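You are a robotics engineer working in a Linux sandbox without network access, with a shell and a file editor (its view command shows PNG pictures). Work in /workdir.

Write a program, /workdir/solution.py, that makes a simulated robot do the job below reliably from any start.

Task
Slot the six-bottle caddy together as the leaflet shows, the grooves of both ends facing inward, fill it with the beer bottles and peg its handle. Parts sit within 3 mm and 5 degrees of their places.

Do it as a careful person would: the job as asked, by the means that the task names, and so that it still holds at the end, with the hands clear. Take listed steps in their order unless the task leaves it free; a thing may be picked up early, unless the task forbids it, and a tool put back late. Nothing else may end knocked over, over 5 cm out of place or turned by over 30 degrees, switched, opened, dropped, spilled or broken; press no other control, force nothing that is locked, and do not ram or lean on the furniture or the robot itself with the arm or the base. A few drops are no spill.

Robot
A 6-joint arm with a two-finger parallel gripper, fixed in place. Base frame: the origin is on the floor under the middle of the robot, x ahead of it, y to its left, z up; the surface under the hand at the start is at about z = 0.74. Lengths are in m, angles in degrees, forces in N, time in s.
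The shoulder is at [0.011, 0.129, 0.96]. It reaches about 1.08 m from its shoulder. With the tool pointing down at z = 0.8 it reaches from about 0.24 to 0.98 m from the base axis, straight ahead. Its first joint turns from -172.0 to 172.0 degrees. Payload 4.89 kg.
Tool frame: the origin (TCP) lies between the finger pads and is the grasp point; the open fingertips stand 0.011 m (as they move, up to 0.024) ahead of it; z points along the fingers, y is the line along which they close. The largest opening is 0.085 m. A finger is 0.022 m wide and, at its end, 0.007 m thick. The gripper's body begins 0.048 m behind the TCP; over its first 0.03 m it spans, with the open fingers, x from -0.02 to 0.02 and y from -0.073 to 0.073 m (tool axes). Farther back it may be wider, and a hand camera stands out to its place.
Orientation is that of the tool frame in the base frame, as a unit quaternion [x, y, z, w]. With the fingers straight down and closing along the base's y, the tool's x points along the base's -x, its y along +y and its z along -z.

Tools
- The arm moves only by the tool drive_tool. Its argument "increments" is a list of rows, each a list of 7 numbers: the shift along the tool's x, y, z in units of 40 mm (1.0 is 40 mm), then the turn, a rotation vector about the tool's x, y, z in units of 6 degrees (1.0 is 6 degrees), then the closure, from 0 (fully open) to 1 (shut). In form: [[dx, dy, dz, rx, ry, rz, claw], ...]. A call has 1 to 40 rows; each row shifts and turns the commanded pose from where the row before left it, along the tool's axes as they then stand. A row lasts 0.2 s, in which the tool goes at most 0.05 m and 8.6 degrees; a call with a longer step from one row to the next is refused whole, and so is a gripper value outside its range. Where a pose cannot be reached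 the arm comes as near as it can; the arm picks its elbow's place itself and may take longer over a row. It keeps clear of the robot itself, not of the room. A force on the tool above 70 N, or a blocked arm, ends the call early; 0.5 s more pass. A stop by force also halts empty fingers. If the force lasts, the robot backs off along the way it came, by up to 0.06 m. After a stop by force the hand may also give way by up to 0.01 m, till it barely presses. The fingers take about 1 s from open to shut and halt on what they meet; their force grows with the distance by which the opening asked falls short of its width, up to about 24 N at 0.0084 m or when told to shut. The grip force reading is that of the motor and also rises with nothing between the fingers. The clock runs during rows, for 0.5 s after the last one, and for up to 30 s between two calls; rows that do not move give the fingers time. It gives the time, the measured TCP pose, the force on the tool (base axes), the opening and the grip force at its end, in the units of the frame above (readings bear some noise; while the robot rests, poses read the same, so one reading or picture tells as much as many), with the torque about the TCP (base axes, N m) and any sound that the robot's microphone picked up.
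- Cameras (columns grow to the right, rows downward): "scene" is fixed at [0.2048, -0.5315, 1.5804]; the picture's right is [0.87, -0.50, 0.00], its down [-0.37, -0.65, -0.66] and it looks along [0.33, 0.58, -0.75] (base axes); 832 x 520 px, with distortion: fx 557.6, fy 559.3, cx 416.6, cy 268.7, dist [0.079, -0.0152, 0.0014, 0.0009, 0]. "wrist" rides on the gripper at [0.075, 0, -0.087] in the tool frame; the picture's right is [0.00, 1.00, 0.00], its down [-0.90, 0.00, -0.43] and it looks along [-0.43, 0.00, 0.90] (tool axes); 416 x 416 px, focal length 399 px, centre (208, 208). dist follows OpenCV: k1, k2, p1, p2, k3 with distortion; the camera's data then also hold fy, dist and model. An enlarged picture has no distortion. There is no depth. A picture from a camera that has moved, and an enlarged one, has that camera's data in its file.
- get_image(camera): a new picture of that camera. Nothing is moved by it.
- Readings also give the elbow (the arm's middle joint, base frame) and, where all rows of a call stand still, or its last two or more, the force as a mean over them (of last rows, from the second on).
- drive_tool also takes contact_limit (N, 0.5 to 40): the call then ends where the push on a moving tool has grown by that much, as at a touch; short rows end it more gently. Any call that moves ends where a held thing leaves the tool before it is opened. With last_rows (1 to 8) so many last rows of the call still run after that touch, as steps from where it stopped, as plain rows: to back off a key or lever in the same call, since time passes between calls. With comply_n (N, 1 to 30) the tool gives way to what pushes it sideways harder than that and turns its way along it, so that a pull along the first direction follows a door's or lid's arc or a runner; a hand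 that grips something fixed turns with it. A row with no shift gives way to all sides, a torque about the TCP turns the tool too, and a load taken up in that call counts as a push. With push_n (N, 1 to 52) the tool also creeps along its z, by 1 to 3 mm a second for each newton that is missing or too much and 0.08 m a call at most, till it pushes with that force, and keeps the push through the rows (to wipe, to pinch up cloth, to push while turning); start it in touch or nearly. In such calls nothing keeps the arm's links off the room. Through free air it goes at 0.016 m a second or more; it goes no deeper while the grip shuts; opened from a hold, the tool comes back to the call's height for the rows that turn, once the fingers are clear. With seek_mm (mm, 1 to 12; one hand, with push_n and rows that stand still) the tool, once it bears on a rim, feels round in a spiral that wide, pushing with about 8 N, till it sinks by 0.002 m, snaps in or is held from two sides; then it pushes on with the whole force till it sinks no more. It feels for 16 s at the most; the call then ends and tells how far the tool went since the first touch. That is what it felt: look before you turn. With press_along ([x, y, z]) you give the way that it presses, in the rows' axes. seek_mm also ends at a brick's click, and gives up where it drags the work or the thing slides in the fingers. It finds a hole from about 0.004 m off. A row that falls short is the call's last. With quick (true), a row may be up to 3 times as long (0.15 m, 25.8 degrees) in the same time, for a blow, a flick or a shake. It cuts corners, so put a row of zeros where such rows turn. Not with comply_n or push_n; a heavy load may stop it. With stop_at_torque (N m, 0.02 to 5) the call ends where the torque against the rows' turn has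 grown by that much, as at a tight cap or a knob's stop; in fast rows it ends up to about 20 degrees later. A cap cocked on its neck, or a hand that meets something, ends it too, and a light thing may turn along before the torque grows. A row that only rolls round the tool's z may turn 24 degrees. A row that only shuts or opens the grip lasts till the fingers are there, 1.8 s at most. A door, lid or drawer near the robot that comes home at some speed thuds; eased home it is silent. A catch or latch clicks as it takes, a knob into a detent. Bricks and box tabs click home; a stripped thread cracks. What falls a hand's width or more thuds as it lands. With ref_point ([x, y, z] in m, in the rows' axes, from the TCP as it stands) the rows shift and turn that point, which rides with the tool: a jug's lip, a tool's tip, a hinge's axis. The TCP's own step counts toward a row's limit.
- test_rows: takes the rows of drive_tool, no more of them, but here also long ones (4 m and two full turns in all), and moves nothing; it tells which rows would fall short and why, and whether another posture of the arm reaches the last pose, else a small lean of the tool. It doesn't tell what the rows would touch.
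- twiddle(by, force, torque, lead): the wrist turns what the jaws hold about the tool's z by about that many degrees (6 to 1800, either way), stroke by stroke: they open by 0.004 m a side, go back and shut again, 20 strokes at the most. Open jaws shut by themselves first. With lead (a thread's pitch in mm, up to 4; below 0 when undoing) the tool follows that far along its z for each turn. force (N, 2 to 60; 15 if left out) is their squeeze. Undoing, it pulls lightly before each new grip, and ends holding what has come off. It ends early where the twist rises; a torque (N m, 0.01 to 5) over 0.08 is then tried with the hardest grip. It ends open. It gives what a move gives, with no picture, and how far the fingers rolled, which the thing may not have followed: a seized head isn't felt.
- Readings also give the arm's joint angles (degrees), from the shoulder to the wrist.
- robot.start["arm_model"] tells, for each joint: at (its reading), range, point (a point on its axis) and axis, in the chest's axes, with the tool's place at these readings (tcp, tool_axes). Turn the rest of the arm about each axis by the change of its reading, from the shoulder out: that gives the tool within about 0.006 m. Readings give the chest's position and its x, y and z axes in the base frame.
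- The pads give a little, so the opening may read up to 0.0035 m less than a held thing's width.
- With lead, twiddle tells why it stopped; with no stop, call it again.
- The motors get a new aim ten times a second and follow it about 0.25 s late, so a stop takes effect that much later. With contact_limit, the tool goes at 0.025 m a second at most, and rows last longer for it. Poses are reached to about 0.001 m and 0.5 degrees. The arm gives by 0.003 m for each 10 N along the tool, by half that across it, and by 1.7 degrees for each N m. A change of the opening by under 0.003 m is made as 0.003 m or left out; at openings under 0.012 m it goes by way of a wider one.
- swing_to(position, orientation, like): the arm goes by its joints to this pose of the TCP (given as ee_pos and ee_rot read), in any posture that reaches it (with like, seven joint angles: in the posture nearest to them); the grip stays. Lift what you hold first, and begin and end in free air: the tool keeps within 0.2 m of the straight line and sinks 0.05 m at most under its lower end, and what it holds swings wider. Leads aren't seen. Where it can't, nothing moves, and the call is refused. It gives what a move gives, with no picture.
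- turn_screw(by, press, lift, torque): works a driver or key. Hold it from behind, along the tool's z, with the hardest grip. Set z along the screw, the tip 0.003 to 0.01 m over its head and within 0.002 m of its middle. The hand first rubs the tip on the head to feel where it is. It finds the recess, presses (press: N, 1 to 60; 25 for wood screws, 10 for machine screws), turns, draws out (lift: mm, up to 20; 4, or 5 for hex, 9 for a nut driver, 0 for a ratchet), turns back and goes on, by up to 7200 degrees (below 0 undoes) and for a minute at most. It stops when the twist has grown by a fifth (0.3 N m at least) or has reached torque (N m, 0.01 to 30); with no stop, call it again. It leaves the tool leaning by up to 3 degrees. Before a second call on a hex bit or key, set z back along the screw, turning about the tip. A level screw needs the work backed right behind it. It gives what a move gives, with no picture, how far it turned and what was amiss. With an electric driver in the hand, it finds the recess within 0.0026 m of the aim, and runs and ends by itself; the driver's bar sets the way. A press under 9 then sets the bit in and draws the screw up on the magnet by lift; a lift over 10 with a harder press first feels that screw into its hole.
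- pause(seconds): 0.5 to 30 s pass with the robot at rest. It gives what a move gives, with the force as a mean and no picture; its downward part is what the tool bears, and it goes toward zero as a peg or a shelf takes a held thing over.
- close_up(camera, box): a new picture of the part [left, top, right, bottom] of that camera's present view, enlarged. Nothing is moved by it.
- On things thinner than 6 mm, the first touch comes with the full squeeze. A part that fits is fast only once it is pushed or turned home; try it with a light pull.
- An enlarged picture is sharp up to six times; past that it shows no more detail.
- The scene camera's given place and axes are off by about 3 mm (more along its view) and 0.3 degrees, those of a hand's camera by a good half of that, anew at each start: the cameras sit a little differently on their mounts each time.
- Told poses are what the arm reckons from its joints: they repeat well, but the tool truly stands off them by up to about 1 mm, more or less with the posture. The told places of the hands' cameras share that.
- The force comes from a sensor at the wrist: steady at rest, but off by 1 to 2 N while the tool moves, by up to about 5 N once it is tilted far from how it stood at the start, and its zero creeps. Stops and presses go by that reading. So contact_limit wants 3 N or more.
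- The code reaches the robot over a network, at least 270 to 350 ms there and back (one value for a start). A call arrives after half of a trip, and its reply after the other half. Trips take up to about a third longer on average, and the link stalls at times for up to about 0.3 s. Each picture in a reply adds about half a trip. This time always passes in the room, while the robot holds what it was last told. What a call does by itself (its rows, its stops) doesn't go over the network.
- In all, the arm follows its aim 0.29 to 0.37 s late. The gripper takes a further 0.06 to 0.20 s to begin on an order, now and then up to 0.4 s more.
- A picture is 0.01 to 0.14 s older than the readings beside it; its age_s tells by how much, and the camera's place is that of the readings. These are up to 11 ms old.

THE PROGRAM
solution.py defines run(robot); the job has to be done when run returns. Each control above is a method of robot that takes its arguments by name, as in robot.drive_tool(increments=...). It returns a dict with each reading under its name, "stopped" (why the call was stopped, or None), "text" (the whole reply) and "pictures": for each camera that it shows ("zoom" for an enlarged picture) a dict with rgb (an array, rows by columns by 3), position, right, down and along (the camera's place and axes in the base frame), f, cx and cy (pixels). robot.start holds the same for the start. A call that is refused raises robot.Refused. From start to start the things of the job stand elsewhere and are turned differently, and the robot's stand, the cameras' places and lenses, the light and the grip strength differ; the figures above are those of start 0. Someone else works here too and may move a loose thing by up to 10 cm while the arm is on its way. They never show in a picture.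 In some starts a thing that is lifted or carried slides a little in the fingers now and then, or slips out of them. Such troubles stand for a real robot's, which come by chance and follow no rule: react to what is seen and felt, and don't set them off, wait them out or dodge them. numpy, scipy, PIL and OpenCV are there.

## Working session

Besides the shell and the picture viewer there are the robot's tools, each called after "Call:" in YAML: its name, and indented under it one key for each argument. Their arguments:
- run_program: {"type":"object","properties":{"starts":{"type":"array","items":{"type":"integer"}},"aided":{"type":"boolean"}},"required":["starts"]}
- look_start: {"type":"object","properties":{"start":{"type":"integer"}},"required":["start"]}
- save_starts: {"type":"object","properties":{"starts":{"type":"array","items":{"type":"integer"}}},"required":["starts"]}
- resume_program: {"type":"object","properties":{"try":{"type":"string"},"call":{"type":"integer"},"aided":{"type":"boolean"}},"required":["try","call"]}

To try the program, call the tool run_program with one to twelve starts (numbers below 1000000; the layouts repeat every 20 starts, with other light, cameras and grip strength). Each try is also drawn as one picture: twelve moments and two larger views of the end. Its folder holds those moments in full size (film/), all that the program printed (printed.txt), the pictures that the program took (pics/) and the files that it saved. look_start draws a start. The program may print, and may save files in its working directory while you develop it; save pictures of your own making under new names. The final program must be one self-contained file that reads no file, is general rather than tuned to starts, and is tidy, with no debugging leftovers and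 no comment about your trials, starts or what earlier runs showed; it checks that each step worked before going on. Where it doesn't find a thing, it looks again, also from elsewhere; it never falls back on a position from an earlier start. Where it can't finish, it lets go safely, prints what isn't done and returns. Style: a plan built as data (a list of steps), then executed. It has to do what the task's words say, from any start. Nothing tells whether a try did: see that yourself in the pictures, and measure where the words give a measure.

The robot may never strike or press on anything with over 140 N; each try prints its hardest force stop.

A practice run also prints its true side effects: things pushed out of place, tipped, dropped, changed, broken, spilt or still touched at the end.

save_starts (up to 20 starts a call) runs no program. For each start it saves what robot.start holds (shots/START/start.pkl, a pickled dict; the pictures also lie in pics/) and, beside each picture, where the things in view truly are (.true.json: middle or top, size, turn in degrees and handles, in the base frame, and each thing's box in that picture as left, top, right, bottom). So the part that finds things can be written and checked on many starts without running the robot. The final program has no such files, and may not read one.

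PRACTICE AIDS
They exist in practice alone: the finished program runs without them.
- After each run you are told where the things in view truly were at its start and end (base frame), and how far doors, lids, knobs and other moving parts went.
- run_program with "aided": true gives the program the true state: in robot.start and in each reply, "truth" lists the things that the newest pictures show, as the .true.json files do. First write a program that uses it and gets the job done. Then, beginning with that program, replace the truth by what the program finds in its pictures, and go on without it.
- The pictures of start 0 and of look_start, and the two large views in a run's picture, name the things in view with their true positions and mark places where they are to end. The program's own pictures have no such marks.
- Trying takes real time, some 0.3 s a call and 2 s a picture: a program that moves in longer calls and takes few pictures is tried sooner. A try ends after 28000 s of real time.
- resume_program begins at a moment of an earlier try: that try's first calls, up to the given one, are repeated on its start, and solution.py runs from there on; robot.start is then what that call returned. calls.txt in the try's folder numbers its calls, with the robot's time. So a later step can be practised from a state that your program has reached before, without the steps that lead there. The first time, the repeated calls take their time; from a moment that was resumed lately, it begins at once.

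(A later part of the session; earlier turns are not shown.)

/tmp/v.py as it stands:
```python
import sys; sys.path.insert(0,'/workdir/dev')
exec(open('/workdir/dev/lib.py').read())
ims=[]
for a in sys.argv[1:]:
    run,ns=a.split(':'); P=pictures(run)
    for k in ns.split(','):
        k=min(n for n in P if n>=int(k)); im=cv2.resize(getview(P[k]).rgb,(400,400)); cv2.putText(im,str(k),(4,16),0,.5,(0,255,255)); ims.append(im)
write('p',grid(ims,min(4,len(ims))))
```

```bash
cd /workdir; export OMP_NUM_THREADS=1; for a in 120:68 129:72 121:421 125:439 126:526 130:426; do r=049_start${a%:*}; echo == $a; grep -A400 "^TROUBLE ${a#*:} " runs/$r/log.txt | grep -E "confirm|strays|choose|TROUBLE" | sed -E 's/array//g; s/ +/ /g' | cut -c1-150 | sed -n 2,5p; done; python3 /tmp/v.py 049_start120:72,73 049_start129:76,96 049_start121:425,429 049_start125:443,447 049_start126:530,534 049_start130:430,434
```

```text
== 120:68
 confirm [77, 79, 81] [ 631.35 -324.1 772.42 -7.58 8.25 89.78] [0.41 0.75 0.48] 0.29
 strays [83, 84] (([ 683., -371., 746.]), 0.36) (([ 701., -525., 746.]), 0.34) (([ 696., -559., 746.]), 0.32) (([ 700., -524., 766.]), 0.32)
 strays [86, 87] (([ 688., -371., 746.]), 0.36) (([ 694., -519., 746.]), 0.36) (([ 694., -519., 746.]), 0.33) (([ 697., -559., 746.]), 0.32)
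 strays [89, 90] (([ 693., -520., 746.]), 0.33) (([ 693., -526., 746.]), 0.31) (([ 694., -479., 746.]), 0.28) (([ 720., -594., 746.]), 0.25)
== 129:72
 confirm [82, 84] [782.27 607.28 761.64 -5.78 -5.72 -90.19] [0.97 0.9 ] 0.92
 choose [782.27 607.28 761.64] grip [15] roll -60
TROUBLE 95 Missing('the caddy is not where it was')
TROUBLE 103 Missing('the caddy is not where it was')
== 121:421
 confirm [430, 432, 434] [826.52 -90.67 918.77 -0.61 1.27 -1.53] [0.43 0.54 0.42] 0.32
 strays [436, 437] (([ 756., -209., 926.]), 0.24) (([834., 106., 787.]), 0.21) (([893., 16., 787.]), 0.16) (([904., 80., 767.]), 0.09)
 strays [439, 440] (([ 757., -209., 926.]), 0.22) (([972., -56., 906.]), 0.18) (([ 755., -208., 926.]), 0.17) (([ 759., -216., 906.]), 0.17)
 strays [442, 443] (([930., -50., 787.]), 0.24) (([ 891., -139., 767.]), 0.18) (([ 902., -182., 767.]), 0.14) (([904., 118., 767.]), 0.1)
== 125:439
 confirm [448, 450, 452] [ 783.14 -189.66 916.31 -1.57 -0.97 2.25] [0.57 0.42 0.65] 0.31
 strays [454, 455] (([639., -99., 787.]), 0.39) (([832., -23., 787.]), 0.27) (([ 872., -274., 767.]), 0.26) (([ 648., -189., 787.]), 0.18)
 strays [457, 458] (([832., -54., 787.]), 0.46) (([639., -99., 787.]), 0.4) (([836., -0., 767.]), 0.28) (([666., -55., 787.]), 0.24)
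 strays [460, 461] (([813., -34., 787.]), 0.4) (([816., -51., 787.]), 0.34) (([853., -67., 767.]), 0.3) (([847., -38., 767.]), 0.3)
== 126:526
 confirm [535, 537, 539] [ 675.04 -142.13 916.99 0.27 0.88 3.06] [0.49 0.43 0.39] 0.33
 strays [541, 542] (([ 604., -300., 907.]), 0.39) (([ 546., -254., 787.]), 0.28) (([ 617., -348., 787.]), 0.22) (([ 590., -257., 907.]), 0.18)
 strays [544, 545] (([ 584., -247., 907.]), 0.62) (([ 544., -256., 787.]), 0.27) (([ 545., -256., 787.]), 0.27) (([ 619., -346., 787.]), 0.17)
 confirm [547, 549, 551] [ 581.42 -242.43 906.66 0. 0. -5.81] [0.19 0.32 0.23] 0.12
== 130:426
 confirm [435, 437, 439] [ 760. -156.53 914.9 1.69 0.71 -4.42] [0.64 0.55 0.74] 0.35
 strays [441, 442] (([601., -70., 787.]), 0.53) (([648., 21., 787.]), 0.44) (([856., 65., 767.]), 0.31) (([833., 44., 787.]), 0.29)
 confirm [444, 446, 448] [ 598.46 -66.91 786.85 -112.71 26.24 112.71] [0.74 0.81 0.86] 0.63
 confirm [444, 446, 448] [ 598.43 -66.83 786.96 -113.15 34.44 117.58] [0.71 0.85 0.85] 0.62
```

View /workdir/view/p.png

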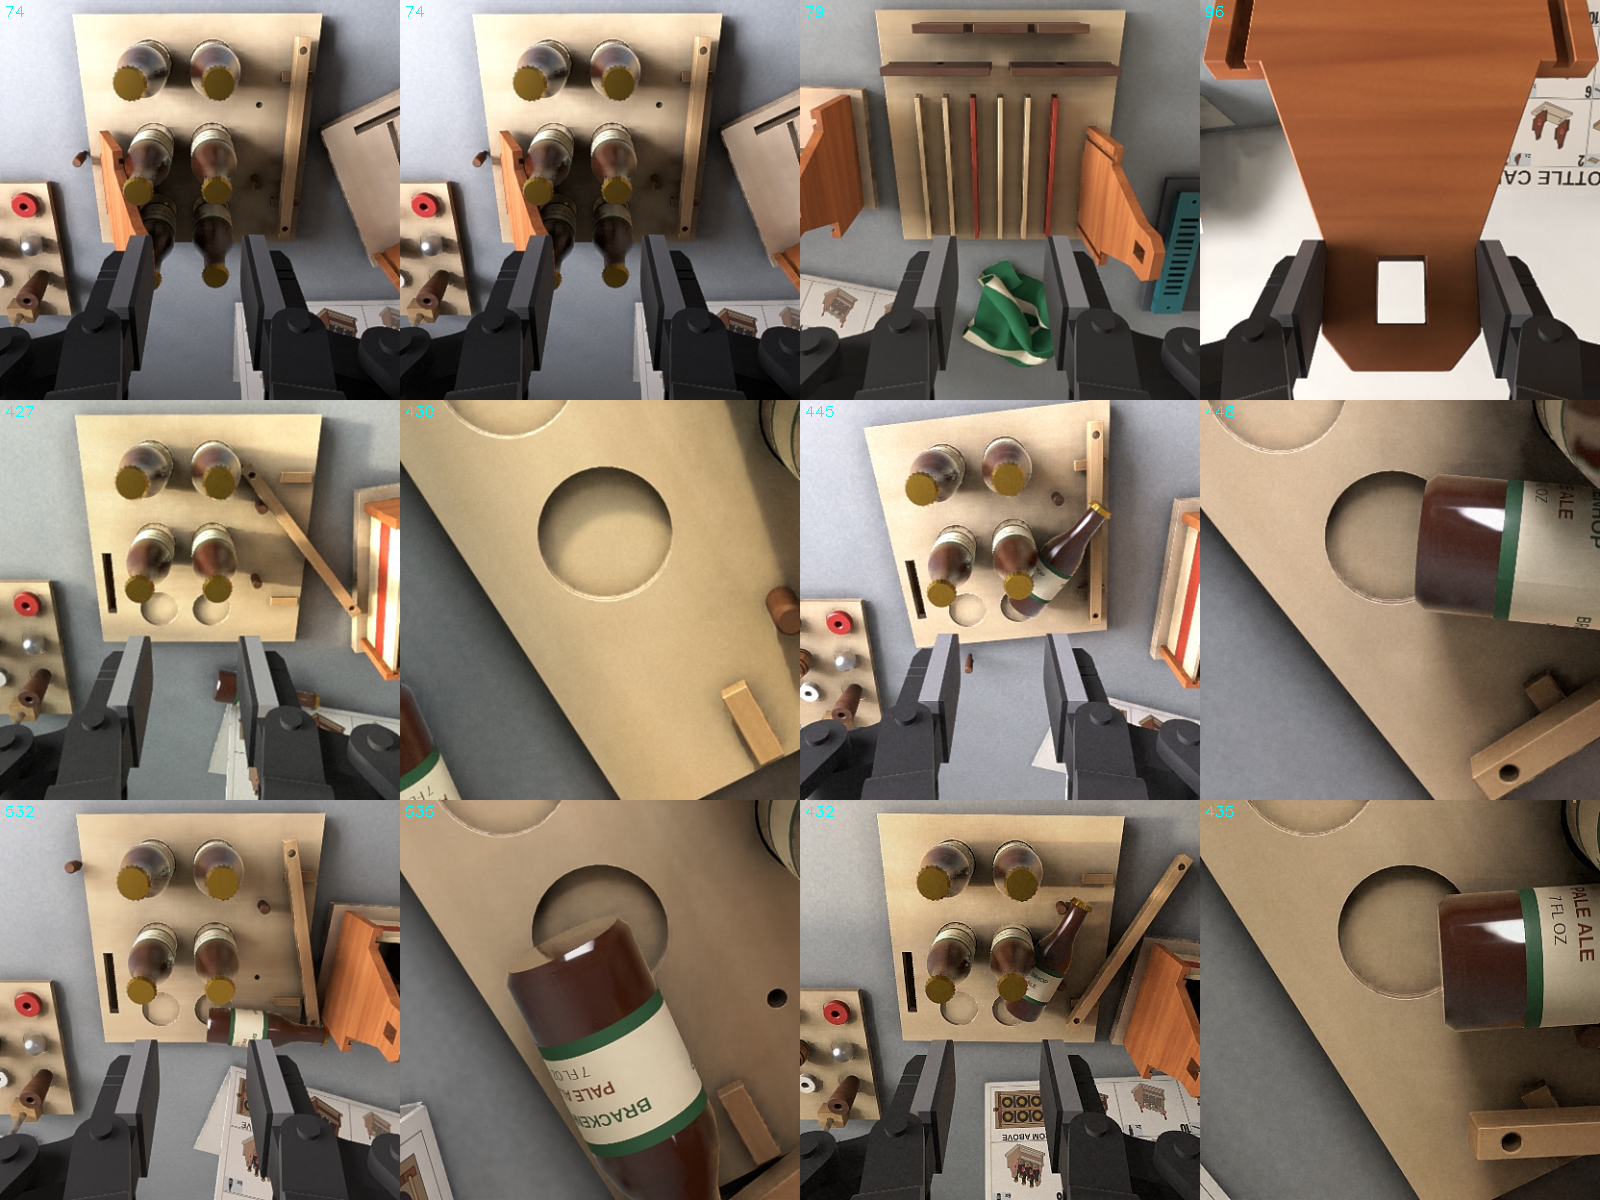

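```bash
cd /workdir; ls; ls runs | head -50; df -h /workdir | tail -1; wc -l src/*.py; cat dev/build.sh
```

```text
__pycache__
dev
pics
runs
shots
solution.py
src
src_030
src_031
src_034
src_035
src_036
src_045
src_old1
src_v1
start0
view
034_start81
035_start94
044_start117
049_start120
049_start121
049_start123
049_start125
049_start126
049_start127
049_start129
049_start130
/dev/vda        252G  5.6G   76G   7% /
   73 src/a_geometry.py
  211 src/b_shapes.py
  317 src/c_vision.py
  156 src/d_arm.py
  107 src/e_room.py
  111 src/f_parts.py
  352 src/g1_site.py
  488 src/g2_job.py
   55 src/h_plan.py
 1870 total
#!/bin/bash
# usage: build.sh [last step] [run folder, step to resume]
cd /workdir; cat src/[a-h]*.py dev/debug.py $EXTRA > solution.py
echo "LAST=${1:-99}" >> solution.py
if [ -n "$2" ]; then echo "RESUME=('$2',$3)" >> solution.py; grep -E "^(STEP $3 |END)" runs/$2/log.txt | head -1; else echo "RESUME=None" >> solution.py; fi
python3 -m py_compile solution.py
```

```bash
cd /workdir; cat src/a_*.py src/b_*.py src/c_*.py
```

```text
"""Builds the six-bottle caddy, fills it and pegs its handle.

Lengths are in mm and angles in degrees; a pose is a 4 x 4 matrix.
"""
from copy import copy
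from dataclasses import dataclass
from functools import lru_cache
from itertools import islice, product

import cv2
import numpy as np
from numpy.linalg import inv as inverse
from scipy.spatial import ConvexHull
from scipy.spatial.transform import Rotation


# ---------------------------------------------------------------- poses

def pose(x=0.0, y=0.0, z=0.0, yaw=0.0):
    return motion([x, y, z, 0, 0, yaw])


def motion(v):
    """The pose of a shift v[:3] and a rotation vector v[3:]."""
    T = np.eye(4)
    T[:3, :3] = cv2.Rodrigues(np.radians(np.array(v[3:6], float)))[0]
    T[:3, 3] = v[:3]
    return T


def vector(T):
    return np.r_[T[:3, 3], Rotation.from_matrix(T[:3, :3]).as_rotvec(degrees=True)]


def apply(T, points):
    return np.asarray(points, float) @ T[:3, :3].T + T[:3, 3]


def shifted(T, shift):
    moved = T.copy()
    moved[:3, 3] += shift
    return moved


def along(T, x=0.0, y=0.0, z=0.0):
    """T shifted along its own axes."""
    return T @ pose(x, y, z)


def heading(T):
    return np.degrees(np.arctan2(T[1, 0], T[0, 0]))


def levelled(T):
    return pose(*T[:3, 3], heading(T))


def about_frame(frame, v):
    """The motion v, given in that frame, as one in the base frame."""
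    return frame @ motion(v) @ inverse(frame)


def unit(v):
    return v / np.linalg.norm(v, axis=-1, keepdims=True)


def first(pair):
    return pair[0]


UP = np.array([0.0, 0.0, 1.0])


# ---------------------------------------------------------------- shapes

ROUNDING = 1.2


class Shape:
    """Straight edges and round sections about z to look for, and convex solids that block and hide.

    An edge is its two end points and, on a box, the normals of its two faces scaled by their widths.
    """

    def __init__(self):
        self.edges, self.tubes, self.solids = [], [], []
        self.skin = np.zeros((0, 3))

    def line(self, *points):
        self.edges += [np.array([a, b, (0, 0, 0), (0, 0, 0)], float) for a, b in zip(points, points[1:])]
        return self

    def loop(self, *points):
        return self.line(*points, points[0])

    def rim(self, xs, ys, z):
        return self.loop((xs[0], ys[0], z), (xs[1], ys[0], z), (xs[1], ys[1], z), (xs[0], ys[1], z))

    def ring(self, radius, z, x=0.0, y=0.0):
        return self.loop(*(circle(radius * 1.005, z, 24) + [x, y, 0]))

    def solid(self, points):
        hull = ConvexHull(points)
        self.solids.append(np.unique(hull.equations.round(6), axis=0))
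        sides = hull.points[np.concatenate([hull.simplices[:, pair] for pair in ([0, 1], [1, 2], [2, 0])])]
        skin = np.concatenate([self.skin, hull.points, spaced(sides, 7.0)[0]])
        self.skin = skin[np.unique(np.floor(skin / 6), axis=0, return_index=True)[1]]
        return self

    def block(self, xs, ys, zs):
        return self.solid(list(product(xs, ys, zs)))

    def box(self, xs, ys, zs):
        """A block with its twelve edges."""
        spans = np.array([xs, ys, zs], float)
        sizes = np.diff(spans)[:, 0]
        for (run, a, b), i, j in product(((0, 1, 2), (1, 2, 0), (2, 0, 1)), (0, 1), (0, 1)):
            edge = np.zeros((4, 3))
            edge[:2, run], edge[:2, a], edge[:2, b] = spans[run], spans[a, i], spans[b, j]
            edge[2, a], edge[3, b] = (2 * i - 1) * sizes[b], (2 * j - 1) * sizes[a]
            self.edges.append(edge)
        return self.block(xs, ys, zs)

    def tube(self, low, high, outlined=True):
        """A round section between two (radius, z) pairs."""
        if outlined:
            self.tubes.append((low, high))
        return self.solid(np.concatenate([circle(*low, 12), circle(*high, 12)]))

    def add(self, other, T):
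        self.edges += [np.r_[apply(T, edge[:2]), edge[2:] @ T[:3, :3].T] for edge in other.edges]
        self.solids += [planes @ inverse(T) for planes in other.solids]
        self.skin = np.concatenate([self.skin, apply(T, other.skin)])
        return self

    def outline(self, spacing, eye):
        """Points, with tangents, along the edges and the round sections' outlines as seen from eye.

        A box's edges are rounded; those that lie within its outline count only between two well-seen faces.
        """
        edges = np.reshape(self.edges, (-1, 4, 3))
        plain = ~edges[:, 2].any(1)
        ends, faces = edges[~plain, :2], edges[~plain, 2:]
        widths = np.einsum("efk,ek->ef", faces, unit(eye - ends.mean(1)))
        outer = widths.prod(1) < 0
        shares = np.where(outer[:, None], np.abs(widths / np.linalg.norm(faces, axis=2))[:, ::-1], 1)
        inset = ROUNDING * np.einsum("ef,efk->ek", 1 - unit(shares), unit(faces))
        edges = [*edges[plain, :2], *(ends - inset[:, None])[outer | (widths.min(1) > 9)]]
        for low, high in self.tubes:
            slope = (high[0] - low[0]) / (high[1] - low[1])
            share = (low[0] + slope * (eye[2] - low[1])) / max(np.hypot(*eye[:2]), 1e-6)
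            if abs(share) < 0.9:
                for a in np.arctan2(eye[1], eye[0]) + np.arccos(share) * np.array([-1, 1]):
                    edges.append(np.array([(r * np.cos(a), r * np.sin(a), z) for r, z in (low, high)]))
        return spaced(np.array(edges), spacing)


def spaced(edges, spacing):
    """Points along the edges, their tangents, and how many points share the edge of each."""
    spans = edges[:, 1] - edges[:, 0]
    counts = np.maximum(1, (np.linalg.norm(spans, axis=1) / spacing).astype(int))
    index = np.repeat(np.arange(len(edges)), counts)
    share = (np.arange(len(index)) - np.repeat(np.cumsum(counts) - counts, counts) + 0.5) / counts[index]
    return edges[index, 0] + share[:, None] * spans[index], unit(spans)[index], counts[index]


def circle(radius, z, count):
    turn = np.arange(count) * 2 * np.pi / count
    return np.column_stack([radius * np.cos(turn), radius * np.sin(turn), np.full(count, z)])


def about(half, middle=0.0):
    return middle - half, middle + half


TABLE_Z, FLOOR_Z, TRAY_Z, SLAT_RISE = 740.0, 758.0, 760.0, 19.0
END_X, GROOVE_Y, NOTCH_X, PEG_X = 102.3, 65.75, 33.6, 116.3
TENON, SHOULDER, HOLE_Z, END_TOP = 15.0, 90.0, 178.0, 203.0
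HANDLE_HALF, HANDLE_HEIGHT = 130.3, 19.6


def floor_shape():
    """Origin: the middle of the top face; x runs from end to end."""
    shape = Shape().rim(about(123.1), about(85), 0).block(about(123), about(85), (-18, 0))
    for x in (-END_X, END_X):
        shape.rim(about(6.2, x), about(45.3), 0)
    return shape.rim(about(93.5), about(4.85), 0)


def end_shape():
    """Origin: where the tenon meets the board; the grooves face +x."""
    shape, t = Shape(), 5.8
    half = [(56, SHOULDER), (25, 165.7), (25, 191.8), (14.8, END_TOP)]
    profile = half + [(-y, z) for y, z in half[::-1]]
    for x in (-t, t):
        shape.line(*[(x, y, z) for y, z in profile])
        shape.loop(*[(x, y * 8.05, HOLE_Z + z * 10.7) for y, z in ((-1, -1), (1, -1), (1, 1), (-1, 1))])
    for side in (-1, 1):
        near, far = side * (GROOVE_Y - 3.55), side * (GROOVE_Y + 3.55)
        top = [(-t, side * 56), (-t, side * 79), (t, side * 79), (t, far), (0.5, far), (0.5, near), (t, near),
               (t, side * 56)]
        shape.line(*[(x, y, SHOULDER) for x, y in top])
        for x, y in top[1:4] + top[6:7]:
            shape.line((x, y, 0), (x, y, SHOULDER))
        shape.line((-t, side * 14.8, END_TOP), (t, side * 14.8, END_TOP))
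    shape.block(about(t), about(79), (0, SHOULDER)).block(about(t), about(45), (-TENON, 0))
    shape.solid([(x, y, z) for x in (-t, t) for y, z in profile[:2] + profile[-2:]])
    return shape.solid([(x, y, z) for x in (-t, t) for y, z in profile[1:-1]])


def slat_shape():
    """Origin: the middle of the top edge; its rounding shows as a line just short of each end."""
    shape = Shape().box(about(100.4), about(2.85), (-28, 0))
    for x in about(99.5):
        shape.line((x, -2.2, 0), (x, 2.2, 0))
    return shape


def divider_shape(half, height, notches, mouth):
    """Origin: the middle of the top edge; the notches, at those x, are 30 deep and open at z = mouth."""
    shape, ys = Shape().box(about(half), about(4.35), (-height, 0)), about(4.35)
    for x in (side for notch in notches for side in about(5.3, notch)):
        shape.line((x, ys[0], -30), (x, ys[0], mouth), (x, ys[1], mouth), (x, ys[1], -30))
    return shape


def handle_shape():
    """Origin: the middle of the top face."""
    shape = Shape().box(about(HANDLE_HALF), about(7.3), (-HANDLE_HEIGHT, 0))
    return shape.ring(4.05, 0, -PEG_X).ring(4.05, 0, PEG_X)


def bottle_shape():
    """Origin: the middle of the cap's top."""
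    shape = Shape().ring(12.9, 0).ring(26.5, -163.5).tube((14.6, -6), (12.8, 0), False)
    profile = [(26.4, -166), (26.4, -85), (23.4, -67), (15.2, -48), (13.2, -33), (11.5, -6)]
    for low, high in zip(profile, profile[1:]):
        shape.tube(low, high)
    return shape


def peg_shape():
    """Origin: the middle of the head's top."""
    shape = Shape().ring(5.1, 0).tube((6.5, -1.5), (5.1, 0), False)
    return shape.tube((6.5, -28), (6.5, -1.5)).tube((3.5, -43.5), (3.5, -28))


FLOOR, END, SLAT = floor_shape(), end_shape(), slat_shape()
HANDLE, BOTTLE, PEG = handle_shape(), bottle_shape(), peg_shape()
LONG_DIVIDER, SHORT_DIVIDER = divider_shape(92.7, 66, about(NOTCH_X), 0), divider_shape(61.1, 60, [0], -60)
TRAY = Shape().box(about(154), about(144), (TABLE_Z - TRAY_Z, 0))
TABLE = Shape().block((330, 1500), about(1200), (-40, 0))


def fingertip(opening):
    """How far the fingertips stand ahead of the TCP."""
    return float(np.interp(opening, [0, 15, 30, 45, 60, 85], [24, 23.8, 22.8, 21, 18.2, 11]))


@lru_cache(maxsize=None)
def fingers(opening, margin=0.0):
    """The fingers and their links in the tool frame."""
    shape, gap, tip = Shape(), opening / 2 - margin / 2, fingertip(opening) + margin
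    wide, back = np.interp(opening, [10, 40, 85], [64, 68, 69]), np.interp(opening, [10, 40, 85], [-64, -72, -87])
    finger = [(gap, tip), (gap + 7.5 + margin, tip), (gap + 13 + margin, tip - 14), (gap + 13 + margin, tip - 40),
              (gap, tip - 40)]
    inner = [(gap, tip - 37), (gap + 17, tip - 37), (gap + 17, tip - 48), (20, -80), (6, -80), (6, -58)]
    outer = [(gap + 15, tip - 37), (gap + 33, tip - 41), (gap + 34, tip - 47), (wide, back + 3), (wide, back - 7),
             (30, -95), (gap + 10, tip - 50)]
    for side, (half, profile) in product((-1, 1), ((11, finger), (19.5, inner), (14, outer))):
        shape.solid([(x, side * y, z) for x in about(half + margin) for y, z in profile])
    return shape


def palm_shape():
    """The gripper's body with its camera, in the tool frame."""
    shape = Shape().block(about(20), about(42), (-85, -48)).tube((40, -200), (40, -76), False)
    shape.block((-59, -35), about(22), (-122, -78)).block((30, 85), about(7), (-130, -98))
    return shape.block((58, 103), about(15), (-118, -73))


PALM = palm_shape()


# ---------------------------------------------------------------- pictures

class View:
    """One picture with the pose that the robot tells for its camera."""

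    def __init__(self, picture):
        self.rgb = np.asarray(picture["rgb"])
        self.f, self.centre = picture["f"], np.array([picture["cx"], picture["cy"]])
        axes = np.column_stack([picture[k] for k in ("right", "down", "along")])
        self.told = np.eye(4)
        self.told[:3, :3] = Rotation.from_matrix(axes).as_matrix()
        self.told[:3, 3] = np.array(picture["position"]) * 1000
        self.camera, self.tool, self.subject, self.blockers = self.told, None, None, []
        self.size = np.array(self.rgb.shape[1::-1])
        self.tone = cv2.GaussianBlur(np.sqrt(self.rgb.astype(np.float32) + 8), (0, 0), 0.7)
        self.layers = [self.tone]

    def since(self, earlier):
        """This view without the edges that an earlier picture of the same place has too."""
        view = copy(self)
        view.layers = [self.tone] + ([self.tone - earlier.tone] if earlier else [])
        return view

    def pixels(self, local):
        return self.centre + self.f * local[..., :2] / np.maximum(local[..., 2:], 1.0)

    def project(self, points):
        return self.pixels(apply(inverse(self.camera), points))

    def inside(self, pixels, margin=4):
        return np.all((pixels > margin) & (pixels < self.size - margin), axis=-1)

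    def sample(self, pixels, image=None):
        """The picture's values on a 2-d grid of pixels."""
        grid = (pixels - 0.5).astype(np.float32)
        return cv2.remap(self.tone if image is None else image, grid[..., 0], grid[..., 1],
                         cv2.INTER_LINEAR, borderMode=cv2.BORDER_REPLICATE)


def hidden(points, eye, bodies, margin):
    """Which points lie behind one of the bodies, (shape, pose) pairs, seen from eye, by more than the margin."""
    result = np.zeros(len(points), bool)
    for shape, T in bodies:
        inv = inverse(T)
        start, ray = apply(inv, points), apply(inv, eye) - apply(inv, points)
        for planes in shape.solids:
            depth = start @ planes[:, :3].T + planes[:, 3] + margin
            rate = ray @ planes[:, :3].T
            cut = -depth / np.where(np.abs(rate) < 1e-9, 1e-9, rate)
            enter = np.where(rate < 0, cut, 0).max(1)
            leave = np.where(rate >= 0, cut, 1).min(1)
            result |= np.maximum(enter, 0) < np.minimum(leave, 1)
    return result


def visible_edges(view, shape, T, blockers, spacing=5):
    """The edge points that the view shows, with their pixels, pixel normals, mm per pixel, weights and tangents."""
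    local = inverse(view.camera) @ T
    scale = max(np.linalg.norm(local[:3, 3]), 150.0) / view.f
    points, tangents, counts = shape.outline(spacing * scale, inverse(local)[:3, 3])
    seen = apply(local, points)
    pixels = view.pixels(seen)
    along = view.pixels(apply(local, points + tangents)) - pixels
    scales = seen[:, 2] / view.f
    weights = 0.5 / np.sqrt(np.maximum(counts, 3)) / ((0.12 + 3e-4 * seen[:, 2]) ** 2 + (0.35 * scales) ** 2)
    keep = view.inside(pixels) & (seen[:, 2] > 20) & (np.linalg.norm(along, axis=1) * scales > 0.25)
    for bodies, margin in (([(shape, T)], 1.1), ([*blockers, *view.blockers], 0.2)):
        keep[keep] = ~hidden(apply(T, points[keep]), view.camera[:3, 3], bodies, margin)
    normals = unit(along[keep])[:, ::-1] * [-1, 1]
    return points[keep], pixels[keep], normals, scales[keep], weights[keep], tangents[keep]


def find_edges(view, pixels, normals, reach):
    """The offset along each normal of the likeliest picture edge within reach, and its strength."""
    step = max(0.5, reach.max() / 40)
    count = int(np.ceil((reach.max() + 2) / step))
    offsets = np.arange(-count, count + 1) * step
    tangents = np.column_stack([normals[:, 1], -normals[:, 0]])
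    line = pixels[:, None] + offsets[None, :, None] * normals[:, None]
    profiles = np.mean([[view.sample(line + s * tangents[:, None], layer) for layer in view.layers]
                        for s in (-3, -1.5, 0, 1.5, 3)], axis=0)
    slope = np.linalg.norm(profiles[:, :, 2:] - profiles[:, :, :-2], axis=3).min(0) / (2 * step)
    left, mid, right = slope[:, :-2], slope[:, 1:-1], slope[:, 2:]
    offsets = offsets[2:-2]
    near = np.exp(-1.5 * (offsets / reach[:, None]) ** 2) * (np.abs(offsets) <= reach[:, None])
    score = np.where((mid >= left) & (mid > right), np.sqrt(mid) * near, 0)
    rows, best = np.arange(len(pixels)), score.argmax(1)
    a, b, c = left[rows, best], mid[rows, best], right[rows, best]
    fine = np.clip(0.5 * (a - c) / np.minimum(a - 2 * b + c, -1e-6), -0.5, 0.5)
    return offsets[best] + fine * step, np.where(score[rows, best] > 0, b, 0)


@dataclass
class Fit:
    """Fitted values and how sure they are; for each sighting, the edge points in view and those that agree."""
    values: np.ndarray
    spread: np.ndarray
    shown: np.ndarray
    agreed: np.ndarray
    pose: np.ndarray = None

    def support(self, which=slice(None)):
        return self.agreed[which].sum() / (self.shown[which].sum() + 3)

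    def merit(self):
        return self.agreed.sum() * self.support()


def adjust(sightings, blockers, sigmas, reaches):
    """Finds the values that lay model edges on picture edges.

    A sighting is (view, shape, place); place(values) is the shape's pose as that view sees it.
    sigmas tell how far each value may be from zero, reaches how far (mm) each round looks.
    """
    sigmas = np.array(sigmas, float)
    free = np.flatnonzero(sigmas > 0)
    values, spread = np.zeros(len(sigmas)), sigmas.copy()
    for reach in reaches:
        found = []
        for k, (view, shape, place) in enumerate(sightings):
            fellows = [(s, at(values)) for v, s, at in sightings if v.rgb is view.rgb and at is not place]
            points, pixels, normals, scales, weights, _ = visible_edges(view, shape, place(values), [*blockers, *fellows])
            if len(points):
                offsets, strength = find_edges(view, pixels, normals, np.maximum(reach / scales, 1.5))
                goal = (pixels * normals).sum(1) + offsets
                found.append((view, place, points, normals, goal, scales, weights, strength, np.full(len(goal), k)))
        if not found:
            return Fit(values, spread, np.zeros(len(sightings)), np.zeros(len(sightings)))

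        def misses(v):
            return np.concatenate([((view.project(apply(place(v), points)) * normals).sum(1) - goal) * scales
                                   for view, place, points, normals, goal, scales, *_ in found])

        scales, weights, strength, owner = (np.concatenate([f[k] for f in found]) for k in (5, 6, 7, 8))
        trust = np.clip((strength - 0.04) / 0.2, 0, 1)
        noise = np.hypot(0.15, 0.35 * scales)
        miss = misses(values)
        slopes = np.column_stack([(misses(values + 0.01 * np.eye(len(values))[k]) - miss) / 0.01 for k in free])
        change = np.zeros(len(free))
        for width in (1.0, 0.6, 0.4, 0.3, 0.3, 0.3):
            rest = miss + slopes @ change
            weight = weights * trust / (1 + (rest / np.maximum(width * reach, noise)) ** 2) ** 2
            normal = slopes.T @ (slopes * weight[:, None]) + np.diag(sigmas[free] ** -2)
            change = -np.linalg.solve(normal, slopes.T @ (weight * miss) + values[free] / sigmas[free] ** 2)
        values[free] += change
    spread[free] = np.sqrt(np.diag(np.linalg.inv(normal)))
    agree = (np.abs(miss + slopes @ change) < np.hypot(0.5, 0.8 * scales)) * np.clip(2 * trust, 0, 1)
    return Fit(values, spread, *(np.bincount(owner, w, len(sightings)) for w in (np.ones(len(owner)), agree)))


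NEAR, WIDE = (3.5, 2.5, 1.5, 1, 0.8), (8, 5, 3, 2, 1.2, 0.8)
FLAT = (6, 6, 0.5, 0, 0, 3)


def fit_pose(views, shape, guess, sigmas, blockers=(), reaches=NEAR, pivot=None):
    """The pose near guess at which the shape matches the views; sigmas are in the pivot's axes, or in level ones."""
    def place(values):
        return about_frame(levelled(guess) if pivot is None else pivot, values) @ guess

    fit = adjust([(view, shape, place) for view in views], blockers, sigmas, reaches)
    fit.pose = place(fit.values)
    return fit


def evidence(views, shape, T, blockers):
    """The share of the shape's edges that the views show plainly, along that one of its axes that has the least."""
    shown, plain = np.zeros(3), np.zeros(3)
    for view in views:
        points, pixels, normals, scales, _, tangents = visible_edges(view, shape, T, blockers)
        if len(points):
            offsets, strength = find_edges(view, pixels, normals, np.maximum(1.2 / scales, 1.5))
            near = np.abs(offsets * scales) < np.hypot(0.7, scales)
            axes = np.abs(tangents).argmax(1)
            shown += np.bincount(axes, minlength=3)
            plain += np.bincount(axes, near * np.clip((strength - 0.1) / 0.15, 0, 1), 3)
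    return (plain / (shown + 1))[shown >= min(np.median(shown), 20)].min()


def edge_directions(layers, blur):
    """How strongly and in which direction edges run that all layers have, as doubled-angle vectors."""
    slopes = np.array([[cv2.Sobel(layer, -1, k, 1 - k, scale=0.125) for k in (0, 1)] for layer in layers])
    (xx, xy), (_, yy) = np.einsum("aijk,bijk->abij", slopes[0], slopes[0])
    energy = (slopes ** 2).sum((1, 4)).min(0)
    weight = energy / (energy + 0.06) / (xx + yy + 1e-6)
    return cv2.GaussianBlur(np.dstack([(yy - xx) * weight, -2 * xy * weight]), (0, 0), blur)


def apart(shape, poses, distance, count):
    """The first few of the poses that lie well apart."""
    chosen = []
    for T in poses:
        if all(travel(shape, T, other) > distance for other in chosen):
            chosen.append(T)
        if len(chosen) == count:
            break
    return chosen


def scour(views, shape, guess, spans, sigmas, blockers=(), pivot=None):
    """Fits of the shape at the likeliest poses within those spans of guess, which are taken like the sigmas."""
    pivot, rng, models = levelled(guess) if pivot is None else pivot, np.random.default_rng(0), []
    for view in views:
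        points, _, _, scales, _, tangents = visible_edges(view, shape, guess, blockers, 8)
        if len(points):
            field = edge_directions(view.layers, 1.1 / scales.mean())
            models.append((view, np.stack([points, points + tangents]), field))
    tries = np.zeros((1, 6))
    for share in (1, 0.15, 0.05):
        jitter = rng.uniform(-share, share, (6000, 6)) * spans
        tries = np.r_[tries, np.clip(rng.choice(tries, len(jitter)) + jitter, -np.array(spans), spans)]
        turns, moves = Rotation.from_rotvec(np.radians(tries[:, 3:])), np.tile(np.eye(4), (len(tries), 1, 1))
        moves[:, :3, :3], moves[:, :3, 3] = turns.as_matrix(), turns.apply(tries[:, :3])
        poses, scores = pivot @ moves @ inverse(pivot) @ guess, np.zeros(len(tries))
        for view, points, field in models:
            local = inverse(view.camera) @ poses
            here, ahead = view.pixels(points[:, None] @ local[:, :3, :3].transpose(0, 2, 1) + local[:, None, :3, 3])
            angle = 2 * np.arctan2(*np.moveaxis(ahead - here, 2, 0))
            scores += (view.sample(here, field) * np.dstack([np.cos(angle), np.sin(angle)])).sum((1, 2))
        order = np.argsort(-scores)[:150]
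        tries = tries[order]
    return [fit_pose(views, shape, T, sigmas, blockers, NEAR[1:], pivot) for T in apart(shape, poses[order], 2, 4)]


def likeliest(*arguments):
    return max(scour(*arguments), key=Fit.merit)


def edge_field(view, xs, ys, z, cell):
    """The edge directions on the level z, on a grid."""
    fine = [(v[:, None] + np.array([-1, 1]) * cell / 4).ravel().astype(np.float32) for v in (xs, ys)]
    to_camera = inverse(view.camera).astype(np.float32)
    pixels = view.pixels(fine[0][:, None, None] * to_camera[:3, 0] + fine[1][None, :, None] * to_camera[:3, 1]
                         + z * to_camera[:3, 2] + to_camera[:3, 3])
    field = edge_directions([view.sample(pixels, layer) for layer in view.layers], 1.2) * view.inside(pixels)[..., None]
    return cv2.resize(field, (len(ys), len(xs)), interpolation=cv2.INTER_AREA)


def search(views, shape, stances, xs, ys, cell, count, possible=None):
    """The poses, out of the stances moved anywhere within xs and ys, at which the views best show the shape."""
    pad = int(max(np.abs(apply(T, shape.skin)[:, :2]).max() for T in stances) / cell) + 2
    grid = [np.arange(low - pad * cell, high + (pad + 1) * cell, cell) for low, high in (xs, ys)]
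    rows, columns = (len(g) - 2 * pad for g in grid)
    middle = np.array([np.mean(xs), np.mean(ys), 0])
    fields, found = {}, []
    for stance in stances:
        score, T = np.zeros((rows, columns), np.float32), shifted(stance, middle)
        for view in views:
            eye = view.camera[:3, 3]
            points, tangents, _ = shape.outline(2.5 * cell, apply(inverse(T), eye))
            chosen = np.linspace(0, len(points) - 1, min(len(points), 160)).astype(int)
            points, tangents = apply(T, points[chosen]), tangents[chosen] @ T[:3, :3].T
            keep = ~hidden(points, eye, [(shape, T)], 1.1)
            for point, tangent in zip(points[keep], tangents[keep]):
                level = round(point[2] / cell) * cell
                if (view, level) not in fields:
                    fields[view, level] = cv2.split(edge_field(view, *grid, level, cell))
                slant = (point - eye) / (point[2] - eye[2])
                i, j = np.clip(np.round((point - middle + slant * (level - point[2]))[:2] / cell).astype(int) + pad,
                               0, 2 * pad)
                angle = 2 * np.arctan2(*(tangent - slant * tangent[2])[1::-1])
                for field, share in zip(fields[view, level], (np.cos(angle), np.sin(angle))):
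                    cv2.scaleAdd(field[i:i + rows, j:j + columns], share, score, score)
        peaks = np.argwhere(score == cv2.dilate(score, np.ones((7, 7))))
        for i, j in peaks[np.argsort(-score[tuple(peaks.T)])[:count]]:
            found.append((score[i, j], shifted(stance, [grid[0][i + pad], grid[1][j + pad], 0])))
    poses = (T for _, T in sorted(found, key=first, reverse=True)[:40 * count] if not possible or possible(T))
    return apart(shape, poses, 4 * cell, count)


def travel(shape, A, B):
    """The farthest that any point of the shape lies apart between two poses."""
    return np.linalg.norm(apply(A, shape.skin) - apply(B, shape.skin), axis=1).max()


def spot(views, shape, stances, xs, ys, cell, blockers=(), count=4, possible=None):
    """Fits of the shape at the likeliest places within xs and ys, the best first."""
    fits = []
    for T in search(views, shape, stances, xs, ys, cell, count, possible):
        finer = [pose(yaw=turn) @ shifted(T, -T[:3, 3] * [1, 1, 0]) for turn in range(-3, 4)]
        T, = search(views, shape, finer, about(3 * cell, T[0, 3]), about(3 * cell, T[1, 3]), 2, 1)
        fits.append(fit_pose(views, shape, T, (6, 6, 3, 0, 0, 3), blockers))
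        fits[-1].pose[2, 3] = T[2, 3]
    return sorted(fits, key=Fit.merit, reverse=True)


def reddish(view, distance):
    """The pixels of narrow things, about that far away, that are more wine-red than what surrounds them."""
    red = cv2.GaussianBlur(np.log(view.tone) @ np.float32([1.4, -2.4, 1]), (0, 0), 0.5 * view.f / distance)
    wide, narrow = (cv2.getStructuringElement(cv2.MORPH_ELLIPSE, (int(mm * view.f / distance) | 1,) * 2) for mm in (22, 4))
    return cv2.morphologyEx(np.uint8(cv2.morphologyEx(red, cv2.MORPH_TOPHAT, wide) > 0.05), cv2.MORPH_OPEN, narrow)


def rays(view, pixels):
    return unit(np.c_[(pixels - view.centre) / view.f, np.ones(len(pixels))]) @ view.camera[:3, :3].T


def overlap(view, mask, shape, T):
    """How well the shape at T and the mask's pixels round it cover each other, from 0 to 1."""
    eye, outline = view.camera[:3, 3], view.project(apply(T, shape.skin))
    margin = 0.3 * np.ptp(outline, axis=0).max()
    pixels = np.mgrid[0:1:40j, 0:1:40j].reshape(2, -1).T * (np.ptp(outline, axis=0) + 2 * margin) + outline.min(0) - margin
    covered = hidden(eye + 2000 * rays(view, pixels), eye, [(shape, T)], 0)
    marked = (view.sample(pixels[None], mask)[0] > 0) & view.inside(pixels)
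    return (covered & marked).sum() / (covered | marked).sum()


def spot_reddish(view, shape, stances, possible):
    """The possible poses, out of the stances moved anywhere, of a small reddish shape; the likeliest first."""
    eye, found = view.camera[:3, 3], []
    distance = (stances[0][2, 3] - eye[2]) / view.camera[2, 2]
    mask, middles = reddish(view, distance), [apply(T, shape.skin).mean(0) for T in stances]
    _, _, stats, centres = cv2.connectedComponentsWithStats(mask)
    areas = stats[:, cv2.CC_STAT_AREA] * (distance / view.f) ** 2
    for ray in rays(view, centres + 0.5)[(areas > 70) & (areas < 900)]:
        poses = (shifted(T, eye + ray * (middle[2] - eye[2]) / ray[2] - middle) for T, middle in zip(stances, middles))
        found += sorted(((overlap(view, mask, shape, T), T) for T in poses if possible(T)), key=first)[-1:]
    return [T for score, T in sorted(found, key=first, reverse=True) if score > 0.45]
```

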